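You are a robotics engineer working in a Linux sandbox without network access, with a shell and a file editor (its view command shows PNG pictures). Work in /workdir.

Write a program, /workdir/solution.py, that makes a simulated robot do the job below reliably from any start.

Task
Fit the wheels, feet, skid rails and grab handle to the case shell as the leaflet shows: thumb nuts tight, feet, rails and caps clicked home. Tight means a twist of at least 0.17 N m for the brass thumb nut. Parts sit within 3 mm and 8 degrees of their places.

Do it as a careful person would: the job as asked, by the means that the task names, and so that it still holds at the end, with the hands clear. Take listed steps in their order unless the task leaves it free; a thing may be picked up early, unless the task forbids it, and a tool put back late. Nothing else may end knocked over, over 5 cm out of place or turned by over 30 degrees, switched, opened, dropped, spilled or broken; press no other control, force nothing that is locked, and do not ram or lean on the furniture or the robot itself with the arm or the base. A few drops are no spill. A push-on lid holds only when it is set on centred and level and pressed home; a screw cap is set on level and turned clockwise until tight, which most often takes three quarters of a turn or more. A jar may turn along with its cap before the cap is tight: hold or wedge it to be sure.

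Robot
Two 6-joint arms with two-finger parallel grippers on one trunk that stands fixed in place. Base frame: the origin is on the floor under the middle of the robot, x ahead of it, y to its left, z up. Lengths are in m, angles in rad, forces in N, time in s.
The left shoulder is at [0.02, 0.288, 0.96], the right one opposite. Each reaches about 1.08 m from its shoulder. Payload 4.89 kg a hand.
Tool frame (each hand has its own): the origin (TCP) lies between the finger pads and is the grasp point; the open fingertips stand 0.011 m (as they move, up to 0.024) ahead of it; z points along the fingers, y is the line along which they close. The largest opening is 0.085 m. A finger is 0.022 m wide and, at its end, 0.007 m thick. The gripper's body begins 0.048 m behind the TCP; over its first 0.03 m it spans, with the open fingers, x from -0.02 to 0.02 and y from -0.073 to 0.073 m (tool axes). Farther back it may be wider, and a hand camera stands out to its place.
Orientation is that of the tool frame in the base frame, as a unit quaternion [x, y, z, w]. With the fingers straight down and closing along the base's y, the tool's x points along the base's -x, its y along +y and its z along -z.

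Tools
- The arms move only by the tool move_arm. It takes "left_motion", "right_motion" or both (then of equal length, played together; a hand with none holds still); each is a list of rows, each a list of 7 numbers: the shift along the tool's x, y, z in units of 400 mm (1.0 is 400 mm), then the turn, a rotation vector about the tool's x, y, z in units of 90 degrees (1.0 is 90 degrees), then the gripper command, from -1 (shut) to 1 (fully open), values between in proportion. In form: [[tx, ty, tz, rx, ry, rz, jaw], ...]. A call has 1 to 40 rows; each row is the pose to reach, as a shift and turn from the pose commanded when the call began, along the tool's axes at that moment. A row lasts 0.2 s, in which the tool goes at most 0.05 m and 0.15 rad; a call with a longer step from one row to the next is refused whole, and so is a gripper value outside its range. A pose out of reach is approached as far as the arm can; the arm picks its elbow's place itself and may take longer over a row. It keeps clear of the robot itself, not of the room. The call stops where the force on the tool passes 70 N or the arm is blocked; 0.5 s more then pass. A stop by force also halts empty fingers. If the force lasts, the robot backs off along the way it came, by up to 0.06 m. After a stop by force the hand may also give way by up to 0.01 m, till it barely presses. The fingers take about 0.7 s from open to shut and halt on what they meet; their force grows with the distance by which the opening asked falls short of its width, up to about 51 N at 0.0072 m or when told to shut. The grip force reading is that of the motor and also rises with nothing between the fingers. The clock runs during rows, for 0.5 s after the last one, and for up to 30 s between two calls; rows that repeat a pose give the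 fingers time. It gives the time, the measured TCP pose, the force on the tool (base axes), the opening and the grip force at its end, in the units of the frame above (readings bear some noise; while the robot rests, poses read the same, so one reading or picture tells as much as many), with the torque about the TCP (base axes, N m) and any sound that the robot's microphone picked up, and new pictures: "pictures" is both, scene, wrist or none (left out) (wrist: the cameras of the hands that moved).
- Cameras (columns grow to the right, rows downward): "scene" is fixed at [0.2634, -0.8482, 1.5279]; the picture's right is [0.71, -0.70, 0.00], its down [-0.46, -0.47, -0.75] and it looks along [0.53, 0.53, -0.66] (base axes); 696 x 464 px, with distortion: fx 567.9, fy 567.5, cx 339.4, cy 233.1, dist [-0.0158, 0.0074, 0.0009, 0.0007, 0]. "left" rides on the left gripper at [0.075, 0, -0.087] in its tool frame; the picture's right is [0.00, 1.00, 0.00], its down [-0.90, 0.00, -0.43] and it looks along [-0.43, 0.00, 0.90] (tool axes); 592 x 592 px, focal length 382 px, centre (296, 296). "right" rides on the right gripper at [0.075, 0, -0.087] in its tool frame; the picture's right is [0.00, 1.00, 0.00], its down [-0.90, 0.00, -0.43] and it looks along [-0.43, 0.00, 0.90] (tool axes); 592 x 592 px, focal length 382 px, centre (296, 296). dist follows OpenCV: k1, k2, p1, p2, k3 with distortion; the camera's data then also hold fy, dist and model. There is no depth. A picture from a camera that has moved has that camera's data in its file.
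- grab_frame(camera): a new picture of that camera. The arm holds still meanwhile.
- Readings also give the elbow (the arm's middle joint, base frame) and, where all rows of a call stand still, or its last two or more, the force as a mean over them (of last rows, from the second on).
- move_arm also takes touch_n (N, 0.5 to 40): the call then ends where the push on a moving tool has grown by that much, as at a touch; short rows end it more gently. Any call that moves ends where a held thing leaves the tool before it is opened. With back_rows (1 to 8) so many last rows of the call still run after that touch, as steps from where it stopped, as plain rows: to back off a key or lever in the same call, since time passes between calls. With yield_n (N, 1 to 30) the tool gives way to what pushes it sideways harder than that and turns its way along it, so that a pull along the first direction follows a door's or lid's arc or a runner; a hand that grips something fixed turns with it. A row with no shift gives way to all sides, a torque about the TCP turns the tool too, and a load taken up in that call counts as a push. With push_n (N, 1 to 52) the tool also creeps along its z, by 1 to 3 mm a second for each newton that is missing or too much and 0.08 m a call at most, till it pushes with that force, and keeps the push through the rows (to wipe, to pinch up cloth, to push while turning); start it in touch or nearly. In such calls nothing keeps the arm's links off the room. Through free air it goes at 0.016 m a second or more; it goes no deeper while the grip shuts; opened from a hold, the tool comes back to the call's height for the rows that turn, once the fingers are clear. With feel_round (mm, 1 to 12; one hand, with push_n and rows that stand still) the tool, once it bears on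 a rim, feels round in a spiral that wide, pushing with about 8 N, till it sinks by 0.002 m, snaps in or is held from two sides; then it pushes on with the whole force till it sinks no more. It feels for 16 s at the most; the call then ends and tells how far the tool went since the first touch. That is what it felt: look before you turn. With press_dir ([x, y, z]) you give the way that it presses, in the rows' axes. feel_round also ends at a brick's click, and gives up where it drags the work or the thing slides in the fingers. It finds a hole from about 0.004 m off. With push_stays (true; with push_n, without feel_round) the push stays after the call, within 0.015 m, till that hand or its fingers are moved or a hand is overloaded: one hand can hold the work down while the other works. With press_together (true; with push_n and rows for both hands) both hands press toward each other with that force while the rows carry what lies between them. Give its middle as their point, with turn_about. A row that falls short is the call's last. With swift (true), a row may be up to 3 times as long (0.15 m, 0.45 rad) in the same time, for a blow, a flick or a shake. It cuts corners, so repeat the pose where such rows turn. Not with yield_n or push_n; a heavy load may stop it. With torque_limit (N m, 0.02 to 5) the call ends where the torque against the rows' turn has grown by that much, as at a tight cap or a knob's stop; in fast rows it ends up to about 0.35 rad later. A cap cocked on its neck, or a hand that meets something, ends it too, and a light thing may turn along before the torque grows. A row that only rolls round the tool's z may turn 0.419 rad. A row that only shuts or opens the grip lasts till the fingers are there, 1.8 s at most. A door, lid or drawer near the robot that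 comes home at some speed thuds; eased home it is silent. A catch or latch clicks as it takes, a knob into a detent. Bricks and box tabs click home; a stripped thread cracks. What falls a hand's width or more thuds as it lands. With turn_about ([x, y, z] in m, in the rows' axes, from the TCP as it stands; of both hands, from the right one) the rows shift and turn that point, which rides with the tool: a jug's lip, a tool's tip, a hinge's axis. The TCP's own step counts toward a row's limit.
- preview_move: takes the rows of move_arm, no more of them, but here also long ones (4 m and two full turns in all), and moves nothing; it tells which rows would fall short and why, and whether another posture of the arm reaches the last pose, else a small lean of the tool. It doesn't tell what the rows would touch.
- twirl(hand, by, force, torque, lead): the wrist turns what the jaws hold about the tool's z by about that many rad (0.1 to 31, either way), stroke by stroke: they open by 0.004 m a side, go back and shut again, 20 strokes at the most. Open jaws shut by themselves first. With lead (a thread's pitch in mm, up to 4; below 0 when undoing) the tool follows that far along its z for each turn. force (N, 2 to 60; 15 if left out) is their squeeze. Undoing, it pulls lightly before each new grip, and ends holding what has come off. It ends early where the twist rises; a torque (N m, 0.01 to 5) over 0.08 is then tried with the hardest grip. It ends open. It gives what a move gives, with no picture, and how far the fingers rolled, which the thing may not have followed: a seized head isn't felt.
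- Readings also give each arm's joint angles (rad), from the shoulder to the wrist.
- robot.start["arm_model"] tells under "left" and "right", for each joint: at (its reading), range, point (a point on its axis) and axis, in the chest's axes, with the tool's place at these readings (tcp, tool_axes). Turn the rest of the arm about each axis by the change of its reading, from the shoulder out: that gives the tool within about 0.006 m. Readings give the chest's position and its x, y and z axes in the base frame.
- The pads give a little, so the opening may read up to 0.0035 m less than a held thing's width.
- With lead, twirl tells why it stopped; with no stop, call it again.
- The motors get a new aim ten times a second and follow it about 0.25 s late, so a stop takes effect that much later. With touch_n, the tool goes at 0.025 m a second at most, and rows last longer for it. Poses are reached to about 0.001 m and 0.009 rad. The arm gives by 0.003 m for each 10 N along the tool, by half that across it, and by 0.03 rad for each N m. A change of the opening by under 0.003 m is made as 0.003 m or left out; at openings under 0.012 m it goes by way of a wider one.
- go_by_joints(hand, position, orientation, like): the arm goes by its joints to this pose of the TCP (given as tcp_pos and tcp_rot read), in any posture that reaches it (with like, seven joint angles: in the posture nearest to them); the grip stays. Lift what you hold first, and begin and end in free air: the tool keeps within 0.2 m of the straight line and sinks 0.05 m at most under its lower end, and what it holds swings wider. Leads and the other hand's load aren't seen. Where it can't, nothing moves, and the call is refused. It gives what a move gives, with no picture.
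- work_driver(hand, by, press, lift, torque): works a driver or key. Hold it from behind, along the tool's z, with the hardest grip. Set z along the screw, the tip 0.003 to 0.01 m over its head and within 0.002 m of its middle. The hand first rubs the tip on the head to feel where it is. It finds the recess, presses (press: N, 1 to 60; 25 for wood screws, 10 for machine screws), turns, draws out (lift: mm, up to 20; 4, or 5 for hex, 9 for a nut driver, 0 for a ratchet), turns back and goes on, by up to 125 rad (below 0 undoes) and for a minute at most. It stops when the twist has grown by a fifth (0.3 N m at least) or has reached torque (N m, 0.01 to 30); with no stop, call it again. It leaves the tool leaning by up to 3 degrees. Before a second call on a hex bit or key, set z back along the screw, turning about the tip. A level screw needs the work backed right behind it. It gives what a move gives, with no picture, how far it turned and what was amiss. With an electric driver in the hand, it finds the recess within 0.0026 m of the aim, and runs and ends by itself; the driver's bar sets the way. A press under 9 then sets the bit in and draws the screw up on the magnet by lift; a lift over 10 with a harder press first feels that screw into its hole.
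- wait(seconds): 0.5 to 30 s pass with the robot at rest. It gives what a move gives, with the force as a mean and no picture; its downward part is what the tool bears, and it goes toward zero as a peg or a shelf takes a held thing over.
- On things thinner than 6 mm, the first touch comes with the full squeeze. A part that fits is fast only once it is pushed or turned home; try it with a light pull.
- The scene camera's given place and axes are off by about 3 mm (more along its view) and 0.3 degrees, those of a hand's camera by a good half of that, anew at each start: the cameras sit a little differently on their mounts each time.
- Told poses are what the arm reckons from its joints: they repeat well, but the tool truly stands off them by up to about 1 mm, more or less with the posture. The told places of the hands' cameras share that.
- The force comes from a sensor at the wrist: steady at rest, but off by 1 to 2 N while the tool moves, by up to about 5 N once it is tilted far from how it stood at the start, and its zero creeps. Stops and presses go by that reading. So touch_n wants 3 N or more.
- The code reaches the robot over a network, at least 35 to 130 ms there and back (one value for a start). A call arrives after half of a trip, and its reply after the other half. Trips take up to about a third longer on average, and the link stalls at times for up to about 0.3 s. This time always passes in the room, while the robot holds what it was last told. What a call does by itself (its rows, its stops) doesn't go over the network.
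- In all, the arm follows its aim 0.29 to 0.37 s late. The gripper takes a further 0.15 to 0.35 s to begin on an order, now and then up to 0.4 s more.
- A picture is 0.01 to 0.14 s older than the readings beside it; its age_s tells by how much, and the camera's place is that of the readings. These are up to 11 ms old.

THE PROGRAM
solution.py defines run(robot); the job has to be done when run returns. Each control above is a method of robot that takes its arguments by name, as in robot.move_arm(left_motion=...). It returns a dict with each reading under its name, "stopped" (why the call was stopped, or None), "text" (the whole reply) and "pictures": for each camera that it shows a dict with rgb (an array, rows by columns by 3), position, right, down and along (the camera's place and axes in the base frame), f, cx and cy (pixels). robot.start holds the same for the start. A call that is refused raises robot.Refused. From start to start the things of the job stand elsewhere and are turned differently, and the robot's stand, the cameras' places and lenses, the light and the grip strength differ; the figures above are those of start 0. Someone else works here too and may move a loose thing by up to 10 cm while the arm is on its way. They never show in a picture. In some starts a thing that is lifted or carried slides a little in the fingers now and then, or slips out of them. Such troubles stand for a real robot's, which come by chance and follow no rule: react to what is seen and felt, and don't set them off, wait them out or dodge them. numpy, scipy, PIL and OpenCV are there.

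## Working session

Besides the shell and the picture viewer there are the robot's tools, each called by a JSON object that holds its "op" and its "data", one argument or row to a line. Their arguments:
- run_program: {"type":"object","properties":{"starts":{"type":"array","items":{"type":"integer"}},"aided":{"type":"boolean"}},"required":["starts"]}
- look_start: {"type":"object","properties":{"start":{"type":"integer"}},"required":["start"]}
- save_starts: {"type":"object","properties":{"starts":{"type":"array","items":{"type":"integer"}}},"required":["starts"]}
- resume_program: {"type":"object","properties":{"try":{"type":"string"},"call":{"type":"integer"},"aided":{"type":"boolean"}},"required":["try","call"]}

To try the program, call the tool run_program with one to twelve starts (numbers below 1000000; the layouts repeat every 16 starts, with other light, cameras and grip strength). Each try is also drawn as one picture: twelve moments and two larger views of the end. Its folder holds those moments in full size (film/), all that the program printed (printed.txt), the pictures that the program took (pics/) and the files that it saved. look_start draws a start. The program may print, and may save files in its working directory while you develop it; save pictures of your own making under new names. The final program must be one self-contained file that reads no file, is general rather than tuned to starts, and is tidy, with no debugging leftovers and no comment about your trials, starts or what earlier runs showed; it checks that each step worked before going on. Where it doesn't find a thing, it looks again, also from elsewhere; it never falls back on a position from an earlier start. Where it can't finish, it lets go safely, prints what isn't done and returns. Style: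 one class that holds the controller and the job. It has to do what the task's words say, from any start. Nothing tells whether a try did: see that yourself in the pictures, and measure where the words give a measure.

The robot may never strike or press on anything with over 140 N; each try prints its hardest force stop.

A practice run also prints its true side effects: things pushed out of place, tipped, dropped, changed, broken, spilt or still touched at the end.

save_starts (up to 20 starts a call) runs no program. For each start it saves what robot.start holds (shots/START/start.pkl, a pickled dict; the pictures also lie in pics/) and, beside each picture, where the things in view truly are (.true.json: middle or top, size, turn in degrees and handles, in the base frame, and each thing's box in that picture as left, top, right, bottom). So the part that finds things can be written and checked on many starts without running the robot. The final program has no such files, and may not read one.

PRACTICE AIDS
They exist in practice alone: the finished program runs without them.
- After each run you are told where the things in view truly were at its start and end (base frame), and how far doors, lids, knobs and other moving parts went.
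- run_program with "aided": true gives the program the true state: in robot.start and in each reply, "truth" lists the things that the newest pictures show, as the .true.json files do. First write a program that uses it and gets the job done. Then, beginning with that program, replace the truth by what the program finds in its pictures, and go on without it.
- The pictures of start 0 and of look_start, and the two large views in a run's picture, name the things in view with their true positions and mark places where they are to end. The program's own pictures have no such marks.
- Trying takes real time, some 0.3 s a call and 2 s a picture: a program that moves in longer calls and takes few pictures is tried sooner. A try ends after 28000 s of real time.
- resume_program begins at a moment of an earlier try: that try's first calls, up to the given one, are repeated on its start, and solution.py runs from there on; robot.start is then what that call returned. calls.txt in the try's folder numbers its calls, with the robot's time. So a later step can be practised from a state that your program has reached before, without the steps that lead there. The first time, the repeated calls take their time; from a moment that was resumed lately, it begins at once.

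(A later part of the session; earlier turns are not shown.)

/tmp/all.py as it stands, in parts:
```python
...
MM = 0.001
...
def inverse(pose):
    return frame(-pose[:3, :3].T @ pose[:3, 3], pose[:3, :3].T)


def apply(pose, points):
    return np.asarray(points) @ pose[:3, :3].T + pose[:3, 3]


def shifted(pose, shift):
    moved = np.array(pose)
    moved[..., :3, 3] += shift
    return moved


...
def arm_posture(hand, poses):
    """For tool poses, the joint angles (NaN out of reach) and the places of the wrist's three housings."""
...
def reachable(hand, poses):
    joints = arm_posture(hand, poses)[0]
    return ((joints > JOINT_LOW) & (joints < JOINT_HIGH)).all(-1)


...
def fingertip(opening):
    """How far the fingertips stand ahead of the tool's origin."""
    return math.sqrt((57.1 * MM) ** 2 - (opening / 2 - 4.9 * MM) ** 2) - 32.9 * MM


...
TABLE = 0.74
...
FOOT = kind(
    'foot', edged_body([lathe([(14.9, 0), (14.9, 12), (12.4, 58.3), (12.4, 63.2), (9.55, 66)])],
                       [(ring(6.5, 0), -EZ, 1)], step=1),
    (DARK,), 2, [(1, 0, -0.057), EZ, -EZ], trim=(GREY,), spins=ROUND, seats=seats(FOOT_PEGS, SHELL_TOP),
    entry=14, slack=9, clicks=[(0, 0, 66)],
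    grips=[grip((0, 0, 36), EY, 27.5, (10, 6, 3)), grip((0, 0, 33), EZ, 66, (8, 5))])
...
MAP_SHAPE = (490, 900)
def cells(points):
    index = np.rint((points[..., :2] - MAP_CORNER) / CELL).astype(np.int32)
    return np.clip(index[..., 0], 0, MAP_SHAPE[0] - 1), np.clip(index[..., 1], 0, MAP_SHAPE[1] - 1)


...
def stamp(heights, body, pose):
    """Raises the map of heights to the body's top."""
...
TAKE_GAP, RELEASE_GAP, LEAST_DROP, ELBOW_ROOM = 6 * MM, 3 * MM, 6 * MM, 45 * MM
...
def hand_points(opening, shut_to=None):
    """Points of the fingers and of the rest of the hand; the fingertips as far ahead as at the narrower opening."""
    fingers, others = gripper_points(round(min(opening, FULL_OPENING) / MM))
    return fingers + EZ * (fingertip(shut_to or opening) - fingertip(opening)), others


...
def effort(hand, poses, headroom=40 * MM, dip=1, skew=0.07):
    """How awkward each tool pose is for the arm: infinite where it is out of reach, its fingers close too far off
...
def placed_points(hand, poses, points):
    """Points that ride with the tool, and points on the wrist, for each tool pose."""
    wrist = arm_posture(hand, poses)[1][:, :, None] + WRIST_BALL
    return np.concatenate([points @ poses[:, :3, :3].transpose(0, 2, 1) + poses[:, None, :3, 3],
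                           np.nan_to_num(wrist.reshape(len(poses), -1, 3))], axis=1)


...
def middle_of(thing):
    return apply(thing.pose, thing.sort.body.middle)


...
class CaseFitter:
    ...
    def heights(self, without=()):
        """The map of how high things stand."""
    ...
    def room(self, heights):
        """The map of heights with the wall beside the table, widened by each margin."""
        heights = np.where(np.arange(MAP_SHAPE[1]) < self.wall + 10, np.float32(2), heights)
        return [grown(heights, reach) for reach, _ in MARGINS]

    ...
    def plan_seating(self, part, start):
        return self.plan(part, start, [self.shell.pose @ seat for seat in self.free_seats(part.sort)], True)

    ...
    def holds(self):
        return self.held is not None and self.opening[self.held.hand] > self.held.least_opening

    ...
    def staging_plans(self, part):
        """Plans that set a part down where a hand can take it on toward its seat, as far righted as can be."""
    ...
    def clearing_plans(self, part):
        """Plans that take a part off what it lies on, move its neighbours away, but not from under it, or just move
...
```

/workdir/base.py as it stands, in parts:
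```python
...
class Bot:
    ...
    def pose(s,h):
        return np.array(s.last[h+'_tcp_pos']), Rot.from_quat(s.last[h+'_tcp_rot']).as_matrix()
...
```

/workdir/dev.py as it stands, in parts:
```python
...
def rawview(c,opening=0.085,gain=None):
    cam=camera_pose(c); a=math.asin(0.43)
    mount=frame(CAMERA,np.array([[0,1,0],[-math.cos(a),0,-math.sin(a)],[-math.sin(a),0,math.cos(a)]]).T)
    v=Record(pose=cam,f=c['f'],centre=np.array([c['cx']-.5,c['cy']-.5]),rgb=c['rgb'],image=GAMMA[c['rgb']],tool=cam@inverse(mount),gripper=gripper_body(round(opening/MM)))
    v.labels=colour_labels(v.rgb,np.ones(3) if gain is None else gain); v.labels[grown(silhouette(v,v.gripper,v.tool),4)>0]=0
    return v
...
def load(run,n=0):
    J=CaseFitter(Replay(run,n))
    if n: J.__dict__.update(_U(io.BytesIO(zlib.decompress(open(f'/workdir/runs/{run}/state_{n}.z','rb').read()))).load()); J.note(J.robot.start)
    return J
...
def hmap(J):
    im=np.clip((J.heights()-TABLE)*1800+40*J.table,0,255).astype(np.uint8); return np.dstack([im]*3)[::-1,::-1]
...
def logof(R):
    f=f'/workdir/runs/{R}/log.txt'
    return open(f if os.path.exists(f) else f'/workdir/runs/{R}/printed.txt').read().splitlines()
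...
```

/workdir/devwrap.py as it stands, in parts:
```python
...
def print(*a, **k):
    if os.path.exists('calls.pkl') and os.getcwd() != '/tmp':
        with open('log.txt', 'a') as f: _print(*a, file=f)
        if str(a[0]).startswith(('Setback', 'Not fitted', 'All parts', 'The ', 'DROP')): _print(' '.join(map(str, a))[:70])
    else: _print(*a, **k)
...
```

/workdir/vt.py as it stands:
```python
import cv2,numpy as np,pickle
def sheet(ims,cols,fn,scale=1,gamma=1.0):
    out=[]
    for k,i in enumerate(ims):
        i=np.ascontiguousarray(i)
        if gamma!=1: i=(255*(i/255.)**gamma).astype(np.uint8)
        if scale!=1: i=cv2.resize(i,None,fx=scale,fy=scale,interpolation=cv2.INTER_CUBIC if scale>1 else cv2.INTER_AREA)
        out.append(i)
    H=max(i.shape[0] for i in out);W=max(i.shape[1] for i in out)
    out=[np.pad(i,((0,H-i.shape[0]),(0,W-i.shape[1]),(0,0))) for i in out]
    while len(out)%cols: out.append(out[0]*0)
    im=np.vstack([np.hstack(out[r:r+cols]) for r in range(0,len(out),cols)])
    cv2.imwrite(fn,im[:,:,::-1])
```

```bash
cd /workdir && cat > fs.py <<'E'
"""fs.py run cols scale n n n...: a sheet of a final run's pictures by file number"""
import sys,glob,cv2,numpy as np
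from vt import sheet
R,cols,scale=sys.argv[1],int(sys.argv[2]),float(sys.argv[3]); ims=[]
for n in sys.argv[4:]:
    for f in sorted(glob.glob(f'runs/{R}/pics/{int(n):03d}_*.png')):
        im=np.ascontiguousarray(cv2.imread(f)[:,:,::-1]); cv2.putText(im,f.split('/')[-1][:-4],(3,22),0,0.8,(255,0,0),2); ims.append(im)
sheet(ims,cols,'v/a.png',scale=scale,gamma=0.75)
E
python - <<'E'
import glob,json,os
for R,lo,hi in (('043_start93',500,560),('043_start87',363,420)):
    fs=sorted(glob.glob(f'/workdir/runs/{R}/pics/*.json'),key=lambda f:int(os.path.basename(f).split('_')[0]))
    print(R, fs[-1])
    for f in fs:
        d=json.load(open(f)); p=d['position']; a=d['along']
        n=int(os.path.basename(f).split('_')[0])
        if lo<n<hi: print(os.path.basename(f)[:-5],[round(x,3) for x in p],[round(x,2) for x in a])
E
python fs.py 043_start87 4 0.65 216 234 237 255 337 340 346 350 353 357 359 364
```

```text
043_start93 /workdir/runs/043_start93/pics/791_left.json
501_right [0.68, -0.195, 0.888] [0.27, -0.25, -0.93]
506_right [0.636, -0.24, 0.951] [0.65, 0.0, -0.76]
507_right [0.705, -0.327, 0.953] [0.17, 0.62, -0.76]
508_right [0.723, -0.22, 0.97] [-0.05, 0.18, -0.98]
509_right [0.757, -0.258, 0.951] [-0.37, 0.22, -0.9]
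511_right [0.822, -0.331, 0.809] [-0.66, 0.66, -0.36]
513_right [0.82, -0.331, 0.778] [-0.65, 0.66, -0.36]
515_right [0.678, -0.11, 0.995] [0.08, -0.41, -0.91]
516_right [0.703, -0.072, 1.107] [-0.05, 0.18, -0.98]
519_right [0.679, -0.11, 0.963] [0.07, -0.41, -0.91]
525_right [0.679, -0.11, 1.002] [0.07, -0.41, -0.91]
526_right [0.703, -0.072, 1.097] [-0.05, 0.18, -0.98]
540_right [1.027, -0.176, 0.941] [0.06, 0.05, -1.0]
541_right [1.012, -0.098, 0.906] [0.5, -0.04, -0.87]
543_right [1.011, -0.098, 0.876] [0.5, -0.03, -0.87]
547_right [0.64, -0.029, 1.138] [0.29, -0.32, -0.9]
548_right [0.689, -0.138, 1.123] [0.46, 0.35, -0.82]
549_right [0.635, -0.385, 1.137] [0.32, 0.29, -0.9]
550_right [0.728, -0.278, 1.12] [0.48, -0.37, -0.79]
551_right [0.639, -0.549, 1.136] [0.29, -0.31, -0.9]
552_right [0.705, -0.652, 1.122] [0.49, 0.31, -0.82]
554_left [0.64, 0.21, 1.136] [0.29, -0.32, -0.9]
555_left [0.706, 0.04, 1.119] [0.48, 0.37, -0.79]
556_left [0.633, 0.364, 1.136] [0.32, 0.29, -0.9]
557_left [0.716, 0.431, 1.119] [0.49, -0.37, -0.79]
559_right [0.934, -0.178, 0.876] [0.91, 0.24, -0.33]
043_start87 /workdir/runs/043_start87/pics/664_left.json
364_right [0.855, -0.129, 0.95] [-0.48, 0.02, -0.88]
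413_right [0.843, -0.161, 1.001] [-0.38, 0.2, -0.9]
417_right [0.625, -0.017, 1.138] [0.36, -0.23, -0.9]
418_right [0.707, -0.128, 1.123] [0.34, 0.47, -0.81]
419_right [0.65, -0.37, 1.137] [0.23, 0.36, -0.9]
```

View /workdir/v/a.png

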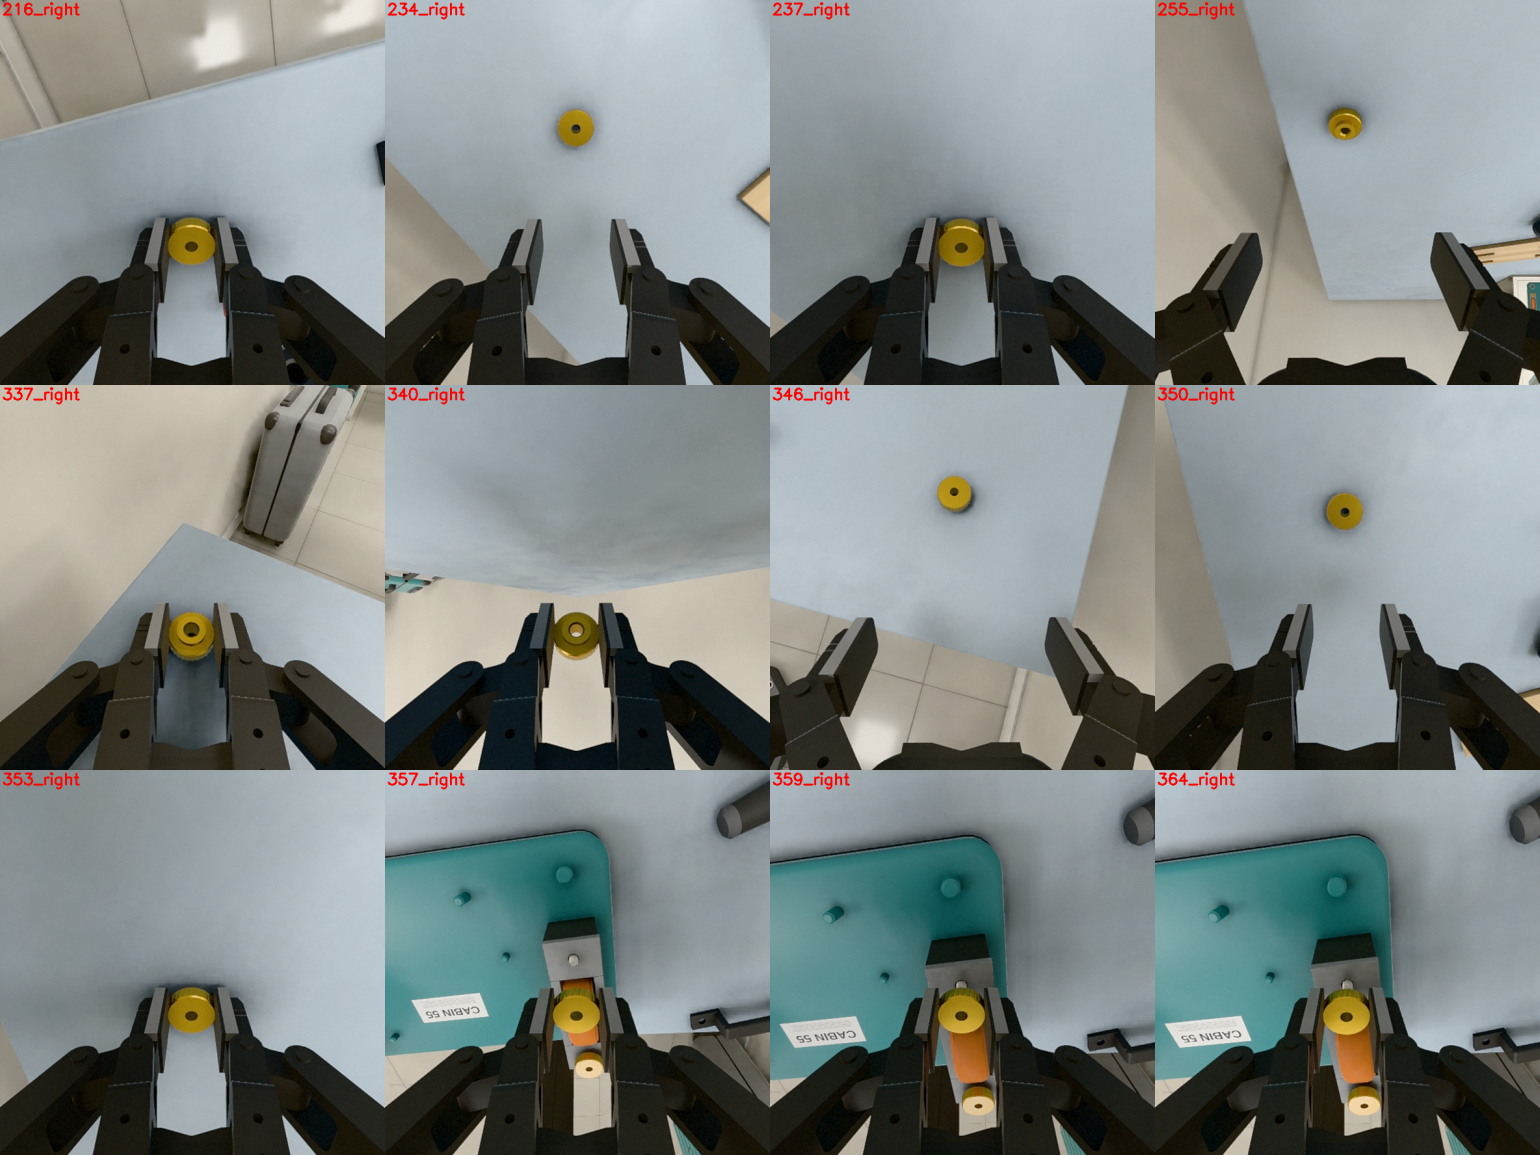

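```bash
cd /workdir && python fs.py 043_start93 3 0.9 540 541 543 559 560 561; ls runs | grep -E "start(13|29|45|61|77)$"; ls runs/034_start77/ | tr '\n' ' '
```

```text
023_start45
028_start61
034_start77
035_start77
calls.pkl calls.txt film.png fits.pkl log.txt printed.txt solution.py state_107.z state_12.z state_123.z state_138.z state_201.z state_25.z state_259.z state_316.z state_371.z state_39.z state_411.z state_469.z state_493.z state_515.z state_531.z state_565.z state_608.z state_92.z 
```

View /workdir/v/a.png

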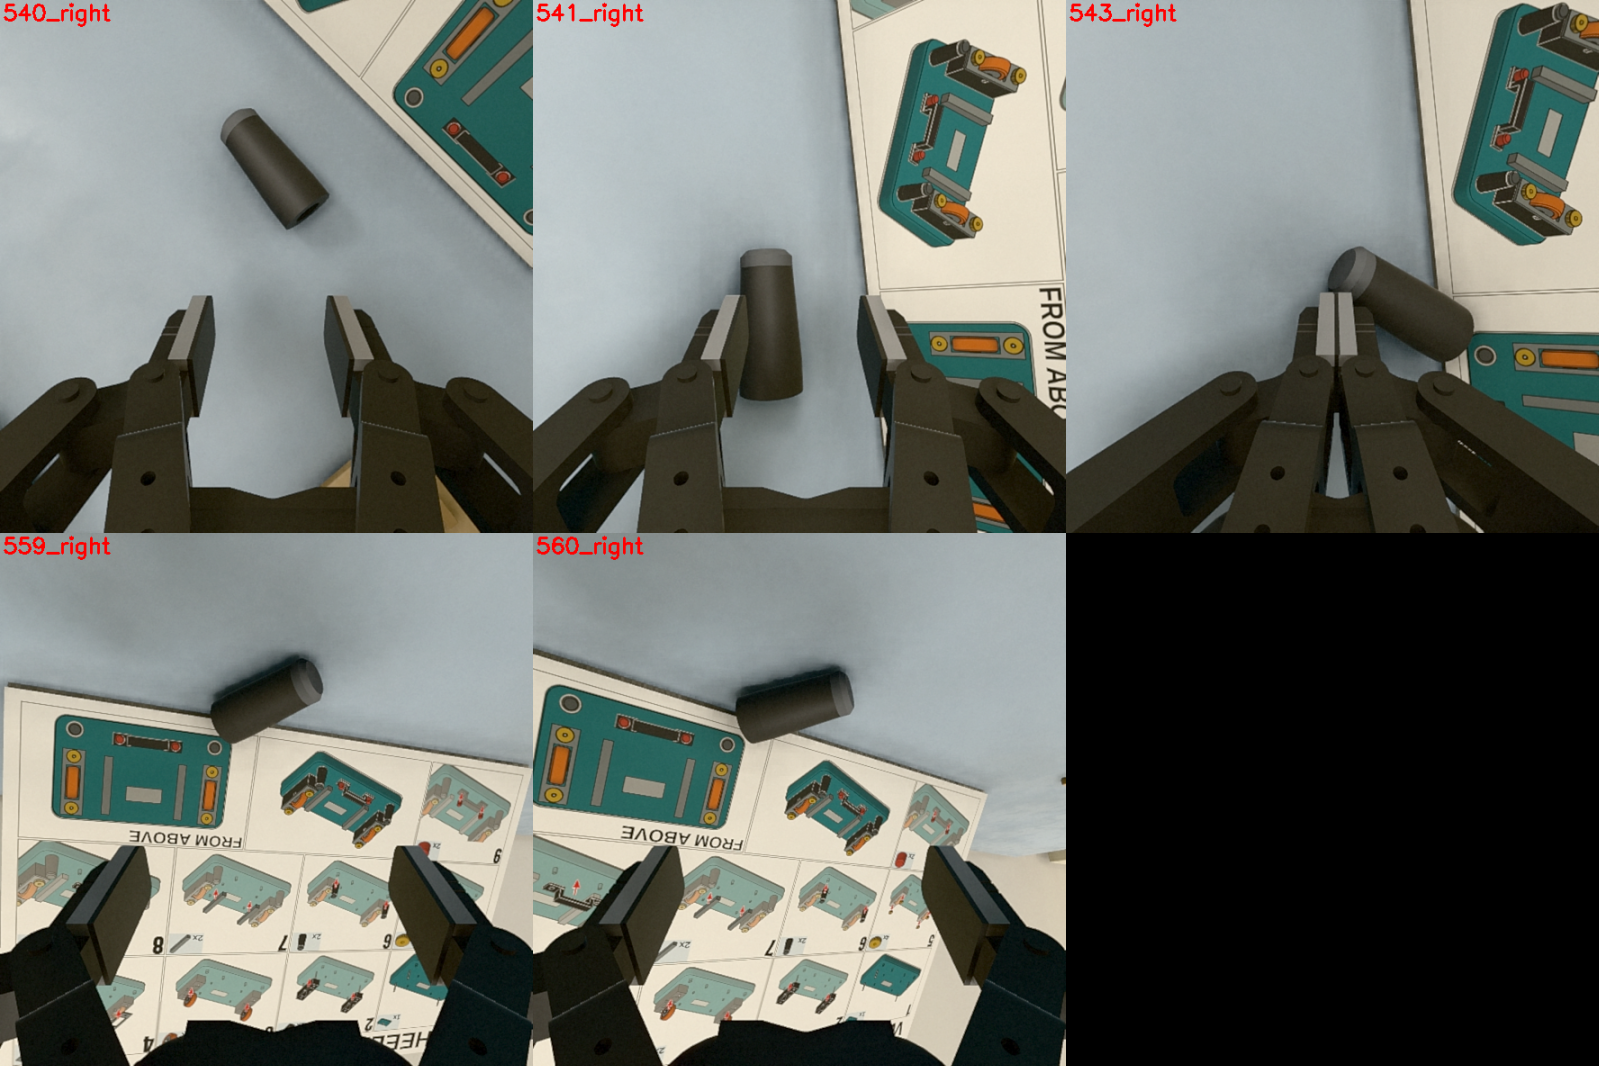

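```bash
cd /workdir && cat > q.py <<'E'
from dev import *
def toolof(R,n,h):
    c=json.load(open(f'/workdir/runs/{R}/pics/{n:03d}_{h}.json')); c['rgb']=np.ascontiguousarray(cv2.imread(f'/workdir/runs/{R}/pics/{n:03d}_{h}.png')[:,:,::-1])
    return rawview(c).tool
for n in (540,541,543): print(toolof('043_start93',n,'right'))
print([l for l in logof('034_start77') if 'foot' in l])
print([l for l in logof('028_start61') if 'foot' in l])
J=load('034_start77',411)
for p in J.loose: print(p.sort.name,middle_of(p))
part=max((p for p in J.loose if p.sort is FOOT),key=lambda p:middle_of(p)[0])
for dx,dy in ((0,0),(2,0),(-2,0),(1,2),(4,0),(1,-2)):
    keep=part.pose; part.pose=shifted(keep,(dx*MM,dy*MM,0))
    for name,plans in (('seat',[J.plan_seating(part,part.pose)]),('stage',J.staging_plans(part)),('clear',J.clearing_plans(part))):
        plan=next((p for p in plans if np.isfinite(p.cost)),None)
        if plan:
            T=plan.take; m=middle_of(part); loc=apply(inverse(T),m)
            print(dx,dy,name,plan.part.sort.name,round(plan.cost,2),'w',round(plan.pinch.width*1000,1),'bite',round((fingertip(plan.pinch.width)-loc[2])*1000,1),loc*1000,'z',T[:3,2],'y',T[:3,1]); break
    part.pose=keep
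E
python q.py
```

```text
[[ 0.61  0.71  0.35  1.01]
 [ 0.62 -0.7   0.35 -0.19]
 [ 0.5   0.   -0.87  0.83]
 [ 0.    0.    0.    1.  ]]
[[-0.09  0.86  0.5   1.06]
 [ 0.91 -0.13  0.39 -0.13]
 [ 0.4   0.5  -0.77  0.81]
 [ 0.    0.    0.    1.  ]]
[[-0.1   0.86  0.5   1.06]
 [ 0.91 -0.12  0.4  -0.13]
 [ 0.4   0.5  -0.77  0.78]
 [ 0.    0.    0.    1.  ]]
['    foot         0.86 up -0.06 [1076.3 -129.5  754.1] 82.5', '    foot         0.92 up -0.06 [ 702.1 -166.9  754.1] 31.7', "[39 148s] berth [ 0.77 -0.01] -92.639 7.86 ['foot', 'thumb nut']", '[39 148s] shift foot right 0.014 from [ 1.    0.   -0.06] to [ 1.    0.   -0.06] tilt 3.262', '[40 152s] seen foot e0.88 c0.94 [-0.08 -0.11 -0.  ] [ 0. -0.  0.] ', '[41 154s] near foot e0.64 c0.83 [ 0.1  -0.17  0.  ] [ 0.   -0.   -0.11] ', '[43 158s] gripped foot e0.64 c0.89 [ 0.1  -0.02  0.55] [ 0.26 -0.41 -0.23] open 28.5', '[44 162s] in hand foot e0.67 c1.00 [0.02 0.15 0.09] [0.   0.42 0.11] open 28.5', '[46 166s] set down foot [ 0.76 -0.34  0.76] [ 1.    0.   -0.06] -1.5 0.455', '[51 181s] identify foot [ 0.79 -0.34  0.75] => 0.84/0.85 [ 1.    0.   -0.06] | 0.59/0.40[ 0.8 -0.1  0.6] 0.54/0.35[-0.8  0.  -0.5]', '[51 181s] identified foot e0.84 c0.85 [0. 0. 0.] [0. 0. 0.] ', '[371 1053s] shift foot right 0.02 from [ 1.    0.   -0.06] to [ 1.    0.   -0.06] tilt 3.262', '[373 1067s] seen foot e0.92 c0.99 [ 0.03  0.41 -0.  ] [-0.    0.    0.04] ', '[374 1070s] near foot e0.71 c0.94 [ 0.42 -0.13  0.  ] [-0.   -0.   -0.08] ', '[376 1074s] gripped foot e0.64 c0.94 [0.3  0.38 0.24] [ 0.   -0.38 -0.42] open 28.5', '[377 1078s] in hand foot e0.67 c0.99 [-0.   -0.39  0.05] [0.35 0.33 0.15] open 28.5', '[379 1082s] set down foot [ 0.7  -0.22  0.76] [ 1.    0.   -0.06] -1.5 0.358', '[384 1097s] identify foot [ 0.73 -0.24  0.75] => 0.81/0.83 [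 1.    0.   -0.06] | 0.56/0.39[-0.9 -0.1  0.5] 0.57/0.38[0.9 0.1 0.4]', '[384 1097s] identified foot e0.81 c0.83 [0. 0. 0.] [0. 0. 0.] ', '[384 1097s] plan foot right 3.218 lean 43.262', '[385 1115s] seen foot e0.91 c0.88 [-0.13 -0.18 -0.  ] [-0.    0.    0.08] ', '[386 1119s] near foot e0.61 c0.81 [-0.5  0.   0. ] [0.   0.   0.09] ', '[388 1123s] gripped foot e0.34 c0.59 [ 7.92 -9.06  1.57] [-0.83 -0.91  0.58] open 27.7', '[390 1132s] in hand foot e0.82 c0.98 [ 0.01 -0.51  0.09] [-0.18 -0.02 -0.01] open 27.7', '[394 1144s] in hand foot e0.77 c0.97 [-0.11 -0.09  0.11] [-0.01 -0.   -0.01] open 27.7', '[397 1148s] down foot stopped in row 6 TOUCH [0.27 0.32 1.75]', '[402 1160s] fitted foot e0.74 c0.96 [-0.14  0.4   1.25] [ 0.15  0.06 -0.02] ', '[411 1172s] pressed foot True 0.011', '[411 1172s] ===== foot', '[411 1172s] shift foot right 3.897 from [ 0.86  0.5  -0.06] to [ 1.    0.   -0.06] tilt 39.867', '[414 1185s] seen foot e0.83 c1.00 [-0.06 -1.38  0.  ] [ 0.   -0.    0.12] ', '[415 1189s] near foot e0.84 c0.99 [ 0.03 -0.2   0.  ] [-0.   -0.    0.03] ', '[417 1193s] gripped foot e0.72 c0.92 [ 1.29 -0.14  0.49] [-0.27 -0.01  0.78] open 26.5', '[419 1202s] in hand foot e0.91 c0.99 [ 0.74 -0.46  0.03] [-0.19 -0.07 -0.08] open 26.5', '[421 1206s] set down foot [ 0.85 -0.26  0.76] [ 1.    0.   -0.06] -1.5 0.483', '[426 1221s] identify foot [ 0.82 -0.29  0.75] => 0.85/0.86 [ 1.    0.   -0.06] | 0.63/0.44[ 0.9 -0.  -0.4] 0.62/0.43[-0.9  0.1  0.4]', '[426 1221s] identified foot e0.85 c0.86 [0. 0. 0.] [0. 0. 0.] ', '[426 1221s] plan foot right 3.205 lean 38.262', '[427 1239s] seen foot e0.76 c0.85 [ 0.07 -0.05  0.  ] [ 0.  -0.   0.2] ', '[428 1243s] near foot e0.68 c0.84 [-0.14  0.02  0.  ] [ 0.   -0.   -0.17] ', '[430 1247s] gripped foot e0.43 c0.60 [-0.56 -0.45  0.5 ] [-0.01  0.03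 -0.25] open 28.1', '[432 1256s] in hand foot e0.91 c0.98 [-0.31 -0.51  0.21] [-0.22  0.01 -0.01] open 28.1', '[434 1261s] in hand foot e0.90 c0.87 [ 0.33 -0.27  0.21] [-0.1  -0.    0.01] open 28.1', '[437 1265s] down foot stopped in row 5 TOUCH [ 0.37 -0.52 11.41]', '[439 1268s] in hand foot e0.88 c0.84 [-0.33  0.05 -0.12] [-0.03 -0.02 -0.01] open 28.1', '[442 1271s] down foot stopped in row 4 TOUCH [ 0.75 -0.73 11.72]', '[444 1274s] in hand foot e0.91 c0.84 [ 0.33 -0.    0.08] [-0.1  -0.06  0.01] open 28.1', '[447 1278s] down foot stopped in row 5 TOUCH [-0.97  0.13 11.65]', '[449 1281s] in hand foot e0.91 c0.85 [-0.33  0.14  0.28] [-1.67 -1.43 -0.  ] open 28.1', '[452 1284s] down foot stopped in row 5 TOUCH [ 0.93 -0.9  10.86]', '[454 1288s] in hand foot e0.91 c0.84 [-0.27  0.38 -0.17] [-0.19 -0.23 -0.  ] open 28.1', '[457 1292s] down foot stopped in row 7 TOUCH [ 0.18 -0.67  2.34]', '[460 1297s] fitted foot e0.92 c0.87 [-0.47 -0.14  1.71] [ 0.05  0.11 -0.02] ', '[469 1310s] pressed foot True -0.089', '[469 1310s] ===== foot', '[610 1588s] fitted foot e0.94 c0.86 [ 0.11 -0.28  1.17] [ 0.04 -0.05 -0.  ] ', '[612 1603s] fitted foot e0.95 c0.77 [0.03 0.12 0.76] [ 0.08 -0.04  0.02] ']
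['    foot         0.94 up -0.06 [ 701.5 -167.7  754.1] 31.5', '    foot         0.89 up -0.06 [1075.1 -131.   754.1] 82.5', "[39 148s] berth [ 0.79 -0.01] -92.679 8.208 ['foot', 'thumb nut']", '[39 148s] shift foot right 0.014 from [ 1.   -0.   -0.06] to [ 1.    0.   -0.06] tilt 3.262', '[40 152s] seen foot e0.86 c0.84 [-0.04 -0.28 -0.  ] [ 0.   -0.   -0.03] ', '[41 155s] near foot e0.68 c0.79 [-0.08  0.01  0.  ] [ 0.   -0.    0.03] ', '[43 159s] gripped foot e0.62 c0.83 [ 0.82 -0.96  0.29] [ 0.17 -0.2   1.15] open 28.4', '[44 163s] in hand foot e0.65 c1.00 [ 0.52 -0.24  0.34] [0.02 0.28 0.14] open 28.4', '[46 167s] set down foot [ 0.76 -0.34  0.76] [ 1.    0.   -0.06] -1.323 0.149', '[51 181s] identify foot [ 0.79 -0.34  0.75] => 0.84/0.81 [ 0.26  0.96 -0.05] | 0.60/0.43[0.1 0.9 0.4] 0.54/0.35[ 0.1 -0.8 -0.5]', '[51 181s] identified foot e0.84 c0.81 [0. 0. 0.] [0. 0. 0.] ', '[372 1061s] shift foot right 0.022 from [ 1.   -0.   -0.05] to [ 1.    0.   -0.06] tilt 2.659', '[375 1076s] seen foot e0.90 c0.99 [-0.07 -0.09  0.  ] [-0.    0.   -0.04] ', '[376 1079s] near foot e0.63 c0.79 [-0.02 -0.12  0.  ] [-0.    0.   -0.11] ', '[378 1083s] gripped foot e0.59 c0.90 [-0.04 -0.71  1.05] [ 0.02 -0.43  0.53] open 28.1', '[379 1088s] in hand foot e0.65 c0.99 [ 0.44 -0.17  0.24] [0.56 0.58 0.22] open 28.1', '[381 1092s] set down foot [ 0.69 -0.22  0.76] [ 1.    0.   -0.06] -0.661 0.432', '[386 1108s] identify foot [ 0.71 -0.24  0.75] => 0.77/0.78 [ 0.26  0.96 -0.06] | 0.59/0.41[0.5 0.8 0.3] 0.55/0.36[ 0.  -1.  -0.3]', '[386 1108s] identified foot e0.77 c0.78 [0. 0. 0.] [0. 0. 0.] ', '[386 1108s] plan foot right 3.214 lean 43.262', '[387 1124s] seen foot e0.89 c0.92 [ 0.21  0.06 -0.  ] [-0.   -0.    0.21] ', '[388 1128s] near foot e0.70 c0.78 [ 0.95 -0.52 -0.  ] [-0.   -0.    0.11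] ', '[390 1132s] gripped foot e0.37 c0.53 [ 7.45 -7.67  0.76] [-0.92 -0.61  0.19] open 27.6', '[392 1139s] in hand foot e0.63 c1.00 [ 0.61 -0.84  0.23] [-0.15  0.4   0.05] open 27.6', '[396 1151s] in hand foot e0.59 c0.99 [-0.16 -0.25  0.14] [-0.04 -0.04  0.01] open 27.6', '[399 1155s] down foot stopped in row 6 TOUCH [0.01 0.94 1.59]', '[402 1160s] fitted foot e0.61 c0.99 [-0.4  -0.28  1.41] [0.08 0.21 0.09] ', '[412 1174s] pressed foot True -1.089', '[412 1174s] ===== foot', 'Setback: no way to bring the foot to its seat', '    foot         0.77 up  1.00 [ 691.2 -147.2  813. ] -93.6', '    foot         0.86 up -0.06 [1074.7 -131.2  754.1] 82.7', 'Setback: no way to bring the foot to its seat', '    foot         0.77 up  1.00 [ 690.7 -146.6  813. ] -93.6', '    foot         0.90 up -0.06 [1074.9 -130.5  754.1] 82.4', 'Setback: no way to bring the foot to its seat', '    foot         0.77 up  1.00 [ 691.4 -147.1  813. ] -93.5', '    foot         0.86 up -0.06 [1074.9 -131.   754.1] 82.6', 'Setback: no way to bring the foot to its seat', '    foot         0.77 up  1.00 [ 691.4 -147.   813. ] -93.5', '    foot         0.89 up -0.06 [1075.  -130.7  754.1] 82.6', 'Setback: no way to bring the foot to its seat', '    foot         0.77 up  1.00 [ 691.1 -146.9  813. ] -93.6', '    foot         0.87 up -0.06 [1075.1 -130.8  754.1] 82.2', 'Setback: no way to bring the foot to its seat', '    foot         0.77 up  1.00 [ 691.1 -146.8  813. ] -93.7', '    foot         0.85 up -0.06 [1074.7 -130.9  754.1] 82.0', 'Setback: no way to bring the foot to its seat', '    foot         0.77 up  1.00 [ 690.9 -146.9  813. ] -93.6', '    foot         0.88 up -0.06 [1075.2 -130.6  754.1] 82.6', 'Setback: no way to bring the foot to its seat', '    foot         0.77 up  1.00 [ 691.3 -147.2  813.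 ] -93.6', '    foot         0.89 up -0.06 [1074.6 -131.   754.1] 82.4', 'Setback: no way to bring the foot to its seat', '    foot         0.77 up  1.00 [ 691.3 -147.2  813. ] -93.6', '    foot         0.89 up -0.06 [1074.7 -131.1  754.1] 82.4', 'Setback: no way to bring the foot to its seat', '    foot         0.77 up  1.00 [ 691.  -146.8  813. ] -93.6', '    foot         0.87 up -0.06 [1075.1 -130.7  754.1] 82.5', 'Setback: no way to bring the foot to its seat', '    foot         0.77 up  1.00 [ 691.  -146.7  813. ] -93.7', '    foot         0.87 up -0.06 [1075.  -130.9  754.1] 82.3', 'Setback: no way to bring the foot to its seat', '    foot         0.77 up  1.00 [ 691.4 -146.9  813. ] -93.5', '    foot         0.88 up -0.06 [1075.4 -130.8  754.1] 82.4', 'Setback: no way to bring the foot to its seat', '    foot         0.77 up  1.00 [ 691.6 -147.   813. ] -93.5', '    foot         0.89 up -0.06 [1075.  -130.8  754.1] 82.3', 'Setback: no way to bring the foot to its seat', '    foot         0.77 up  1.00 [ 691.1 -147.3  813. ] -93.6', '    foot         0.86 up -0.06 [1074.9 -131.2  754.1] 82.5', 'Setback: no way to bring the foot to its seat', '    foot         0.77 up  1.00 [ 690.9 -146.7  813. ] -93.6', '    foot         0.89 up -0.06 [1074.8 -130.5  754.1] 82.5', 'Setback: no way to bring the foot to its seat', '    foot         0.77 up  1.00 [ 691.3 -147.   813. ] -93.6', '    foot         0.86 up -0.06 [1074.9 -131.2  754.1] 82.6', 'Setback: no way to bring the foot to its seat', '    foot         0.77 up  1.00 [ 691.3 -147.2  813. ] -93.6', '    foot         0.88 up -0.06 [1075.  -131.   754.1] 82.3', 'Setback: no way to bring the foot to its seat', '    foot         0.77 up  1.00 [ 691.1 -147.   813. ] -93.6', '    foot         0.89 up -0.06 [1075.  -131.4  754.1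] 83.1', 'Setback: no way to bring the foot to its seat', '    foot         0.77 up  1.00 [ 691.1 -146.7  813. ] -93.6', '    foot         0.86 up -0.06 [1074.9 -130.8  754.1] 82.1', 'Setback: no way to bring the foot to its seat', 'Not fitted: 1 x foot, 2 x rail, 1 x handle, 2 x cap']
cap [ 0.76 -0.5   0.75]
foot [ 1.08 -0.13  0.75]
cap [ 0.81 -0.53  0.75]
rail [0.81 0.32 0.75]
handle [ 0.71 -0.37  0.76]
rail [0.75 0.4  0.75]
0 0 clear foot 3.9 w 30.0 bite -4.0 [-8.   -1.01 27.3 ] z [ 0.51  0.39 -0.77] y [ 0.86 -0.13  0.5 ]
2 0 clear foot 4.04 w 38.9 bite -4.0 [ 8.    1.25 26.32] z [ 0.57  0.3  -0.77] y [-0.82  0.3  -0.49]
-2 0 clear foot 3.61 w 30.0 bite -4.0 [-0.    1.01 27.3 ] z [ 0.51  0.31 -0.8 ] y [-0.86  0.13 -0.5 ]
1 2 clear foot 4.03 w 38.9 bite -4.0 [ 8.    1.25 26.32] z [ 0.57  0.3  -0.77] y [-0.82  0.3  -0.49]
4 0 clear foot 4.07 w 38.9 bite -4.0 [ 8.    1.25 26.32] z [ 0.57  0.3  -0.77] y [-0.82  0.3  -0.49]
1 -2 clear foot 4.24 w 30.0 bite -4.0 [-8.   -1.01 27.3 ] z [ 0.5   0.47 -0.73] y [ 0.86 -0.13  0.5 ]
```

```bash
cd /workdir && cat > q.py <<'E'
from dev import *
J=load('034_start77',411)
part=max((p for p in J.loose if p.sort is FOOT),key=lambda p:middle_of(p)[0])
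def why(part,pinch,hand='right'):
    spins=np.array(part.sort.spins)
    T=((part.pose@spins)[None]@pinch.holds[:,None]).reshape(-1,4,4)
    lv=(np.abs(T[:,2,1])<0.5)&(T[:,2,2]<-0.3); T=T[lv]
    _,k=np.unique(T.round(4).reshape(len(T),-1),axis=0,return_index=True); T=T[k]
    j=arm_posture(hand,T)[0]; ok=np.isfinite(j).all(1); print('level',len(T),'ik',ok.sum(),'limits',reachable(hand,T).sum(),'head',np.isfinite(effort(hand,T,skew=.5)).sum())
    T=T[ok]; j=j[ok]
    H=J.heights([part]); own=np.zeros(MAP_SHAPE,np.float32); stamp(own,part.sort.body,part.pose); M=np.maximum(J.room(H)[0],own)
    f,o=hand_points(pinch.width+2*TAKE_GAP,pinch.width); P=np.vstack([f,o]); W=placed_points(hand,T,P)
    gap=W[...,2]-M[cells(W)]; gap[:,:len(f)]-=MM; gap[:,len(f):]-=4*MM
    for k in np.argsort(-gap.min(1))[:25]:
        i=gap[k].argmin(); print(round(gap[k,i]*1000,1),'tilt',round(math.degrees(math.acos(-T[k,2,2]))),'x',T[k,:3,0],'y',T[k,:3,1],'j',j[k],reachable(hand,T[k]),(P[i]*1000).round() if i<len(P) else 'wrist',W[k,i].round(3), round(M[cells(W[k,i])]-TABLE,3))
why(part,FOOT.grips[1]); why(part,FOOT.grips[0])
sheet([hmap(J)],1,scale=1.2)
E
python q.py
```

```text
level 116 ik 4 limits 0 head 0
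-63.6 tilt 55 x [-0.57  0.03 -0.82] y [ 0.13  0.99 -0.06] j [0.23 1.69 0.11 2.72 1.9  0.17] False wrist [ 0.81 -0.13  0.76] 0.083
-63.6 tilt 55 x [ 0.57 -0.03  0.82] y [-0.13 -0.99  0.06] j [ 0.23  1.69  0.11  2.72  1.9  -2.97] False wrist [ 0.81 -0.13  0.76] 0.083
-84.7 tilt 60 x [-0.5   0.02 -0.86] y [ 0.13  0.99 -0.06] j [0.23 1.74 0.06 2.82 1.91 0.14] False wrist [ 0.77 -0.14  0.76] 0.103
-84.7 tilt 60 x [ 0.5  -0.02  0.86] y [-0.13 -0.99  0.06] j [ 0.23  1.74  0.06  2.82  1.91 -3.  ] False wrist [ 0.77 -0.14  0.76] 0.103
level 858 ik 2 limits 0 head 0
-22.8 tilt 39 x [-0.13  0.91  0.38] y [ 0.86 -0.09  0.5 ] j [0.06 1.63 0.03 2.24 1.2  1.72] False [-11. -20.  23.] [ 1.06 -0.13  0.74] 0.019
-22.8 tilt 39 x [ 0.13 -0.91 -0.38] y [-0.86  0.09 -0.5 ] j [ 0.06  1.63  0.03  2.24  1.2  -1.42] False [11. 20. 23.] [ 1.06 -0.13  0.74] 0.019
```

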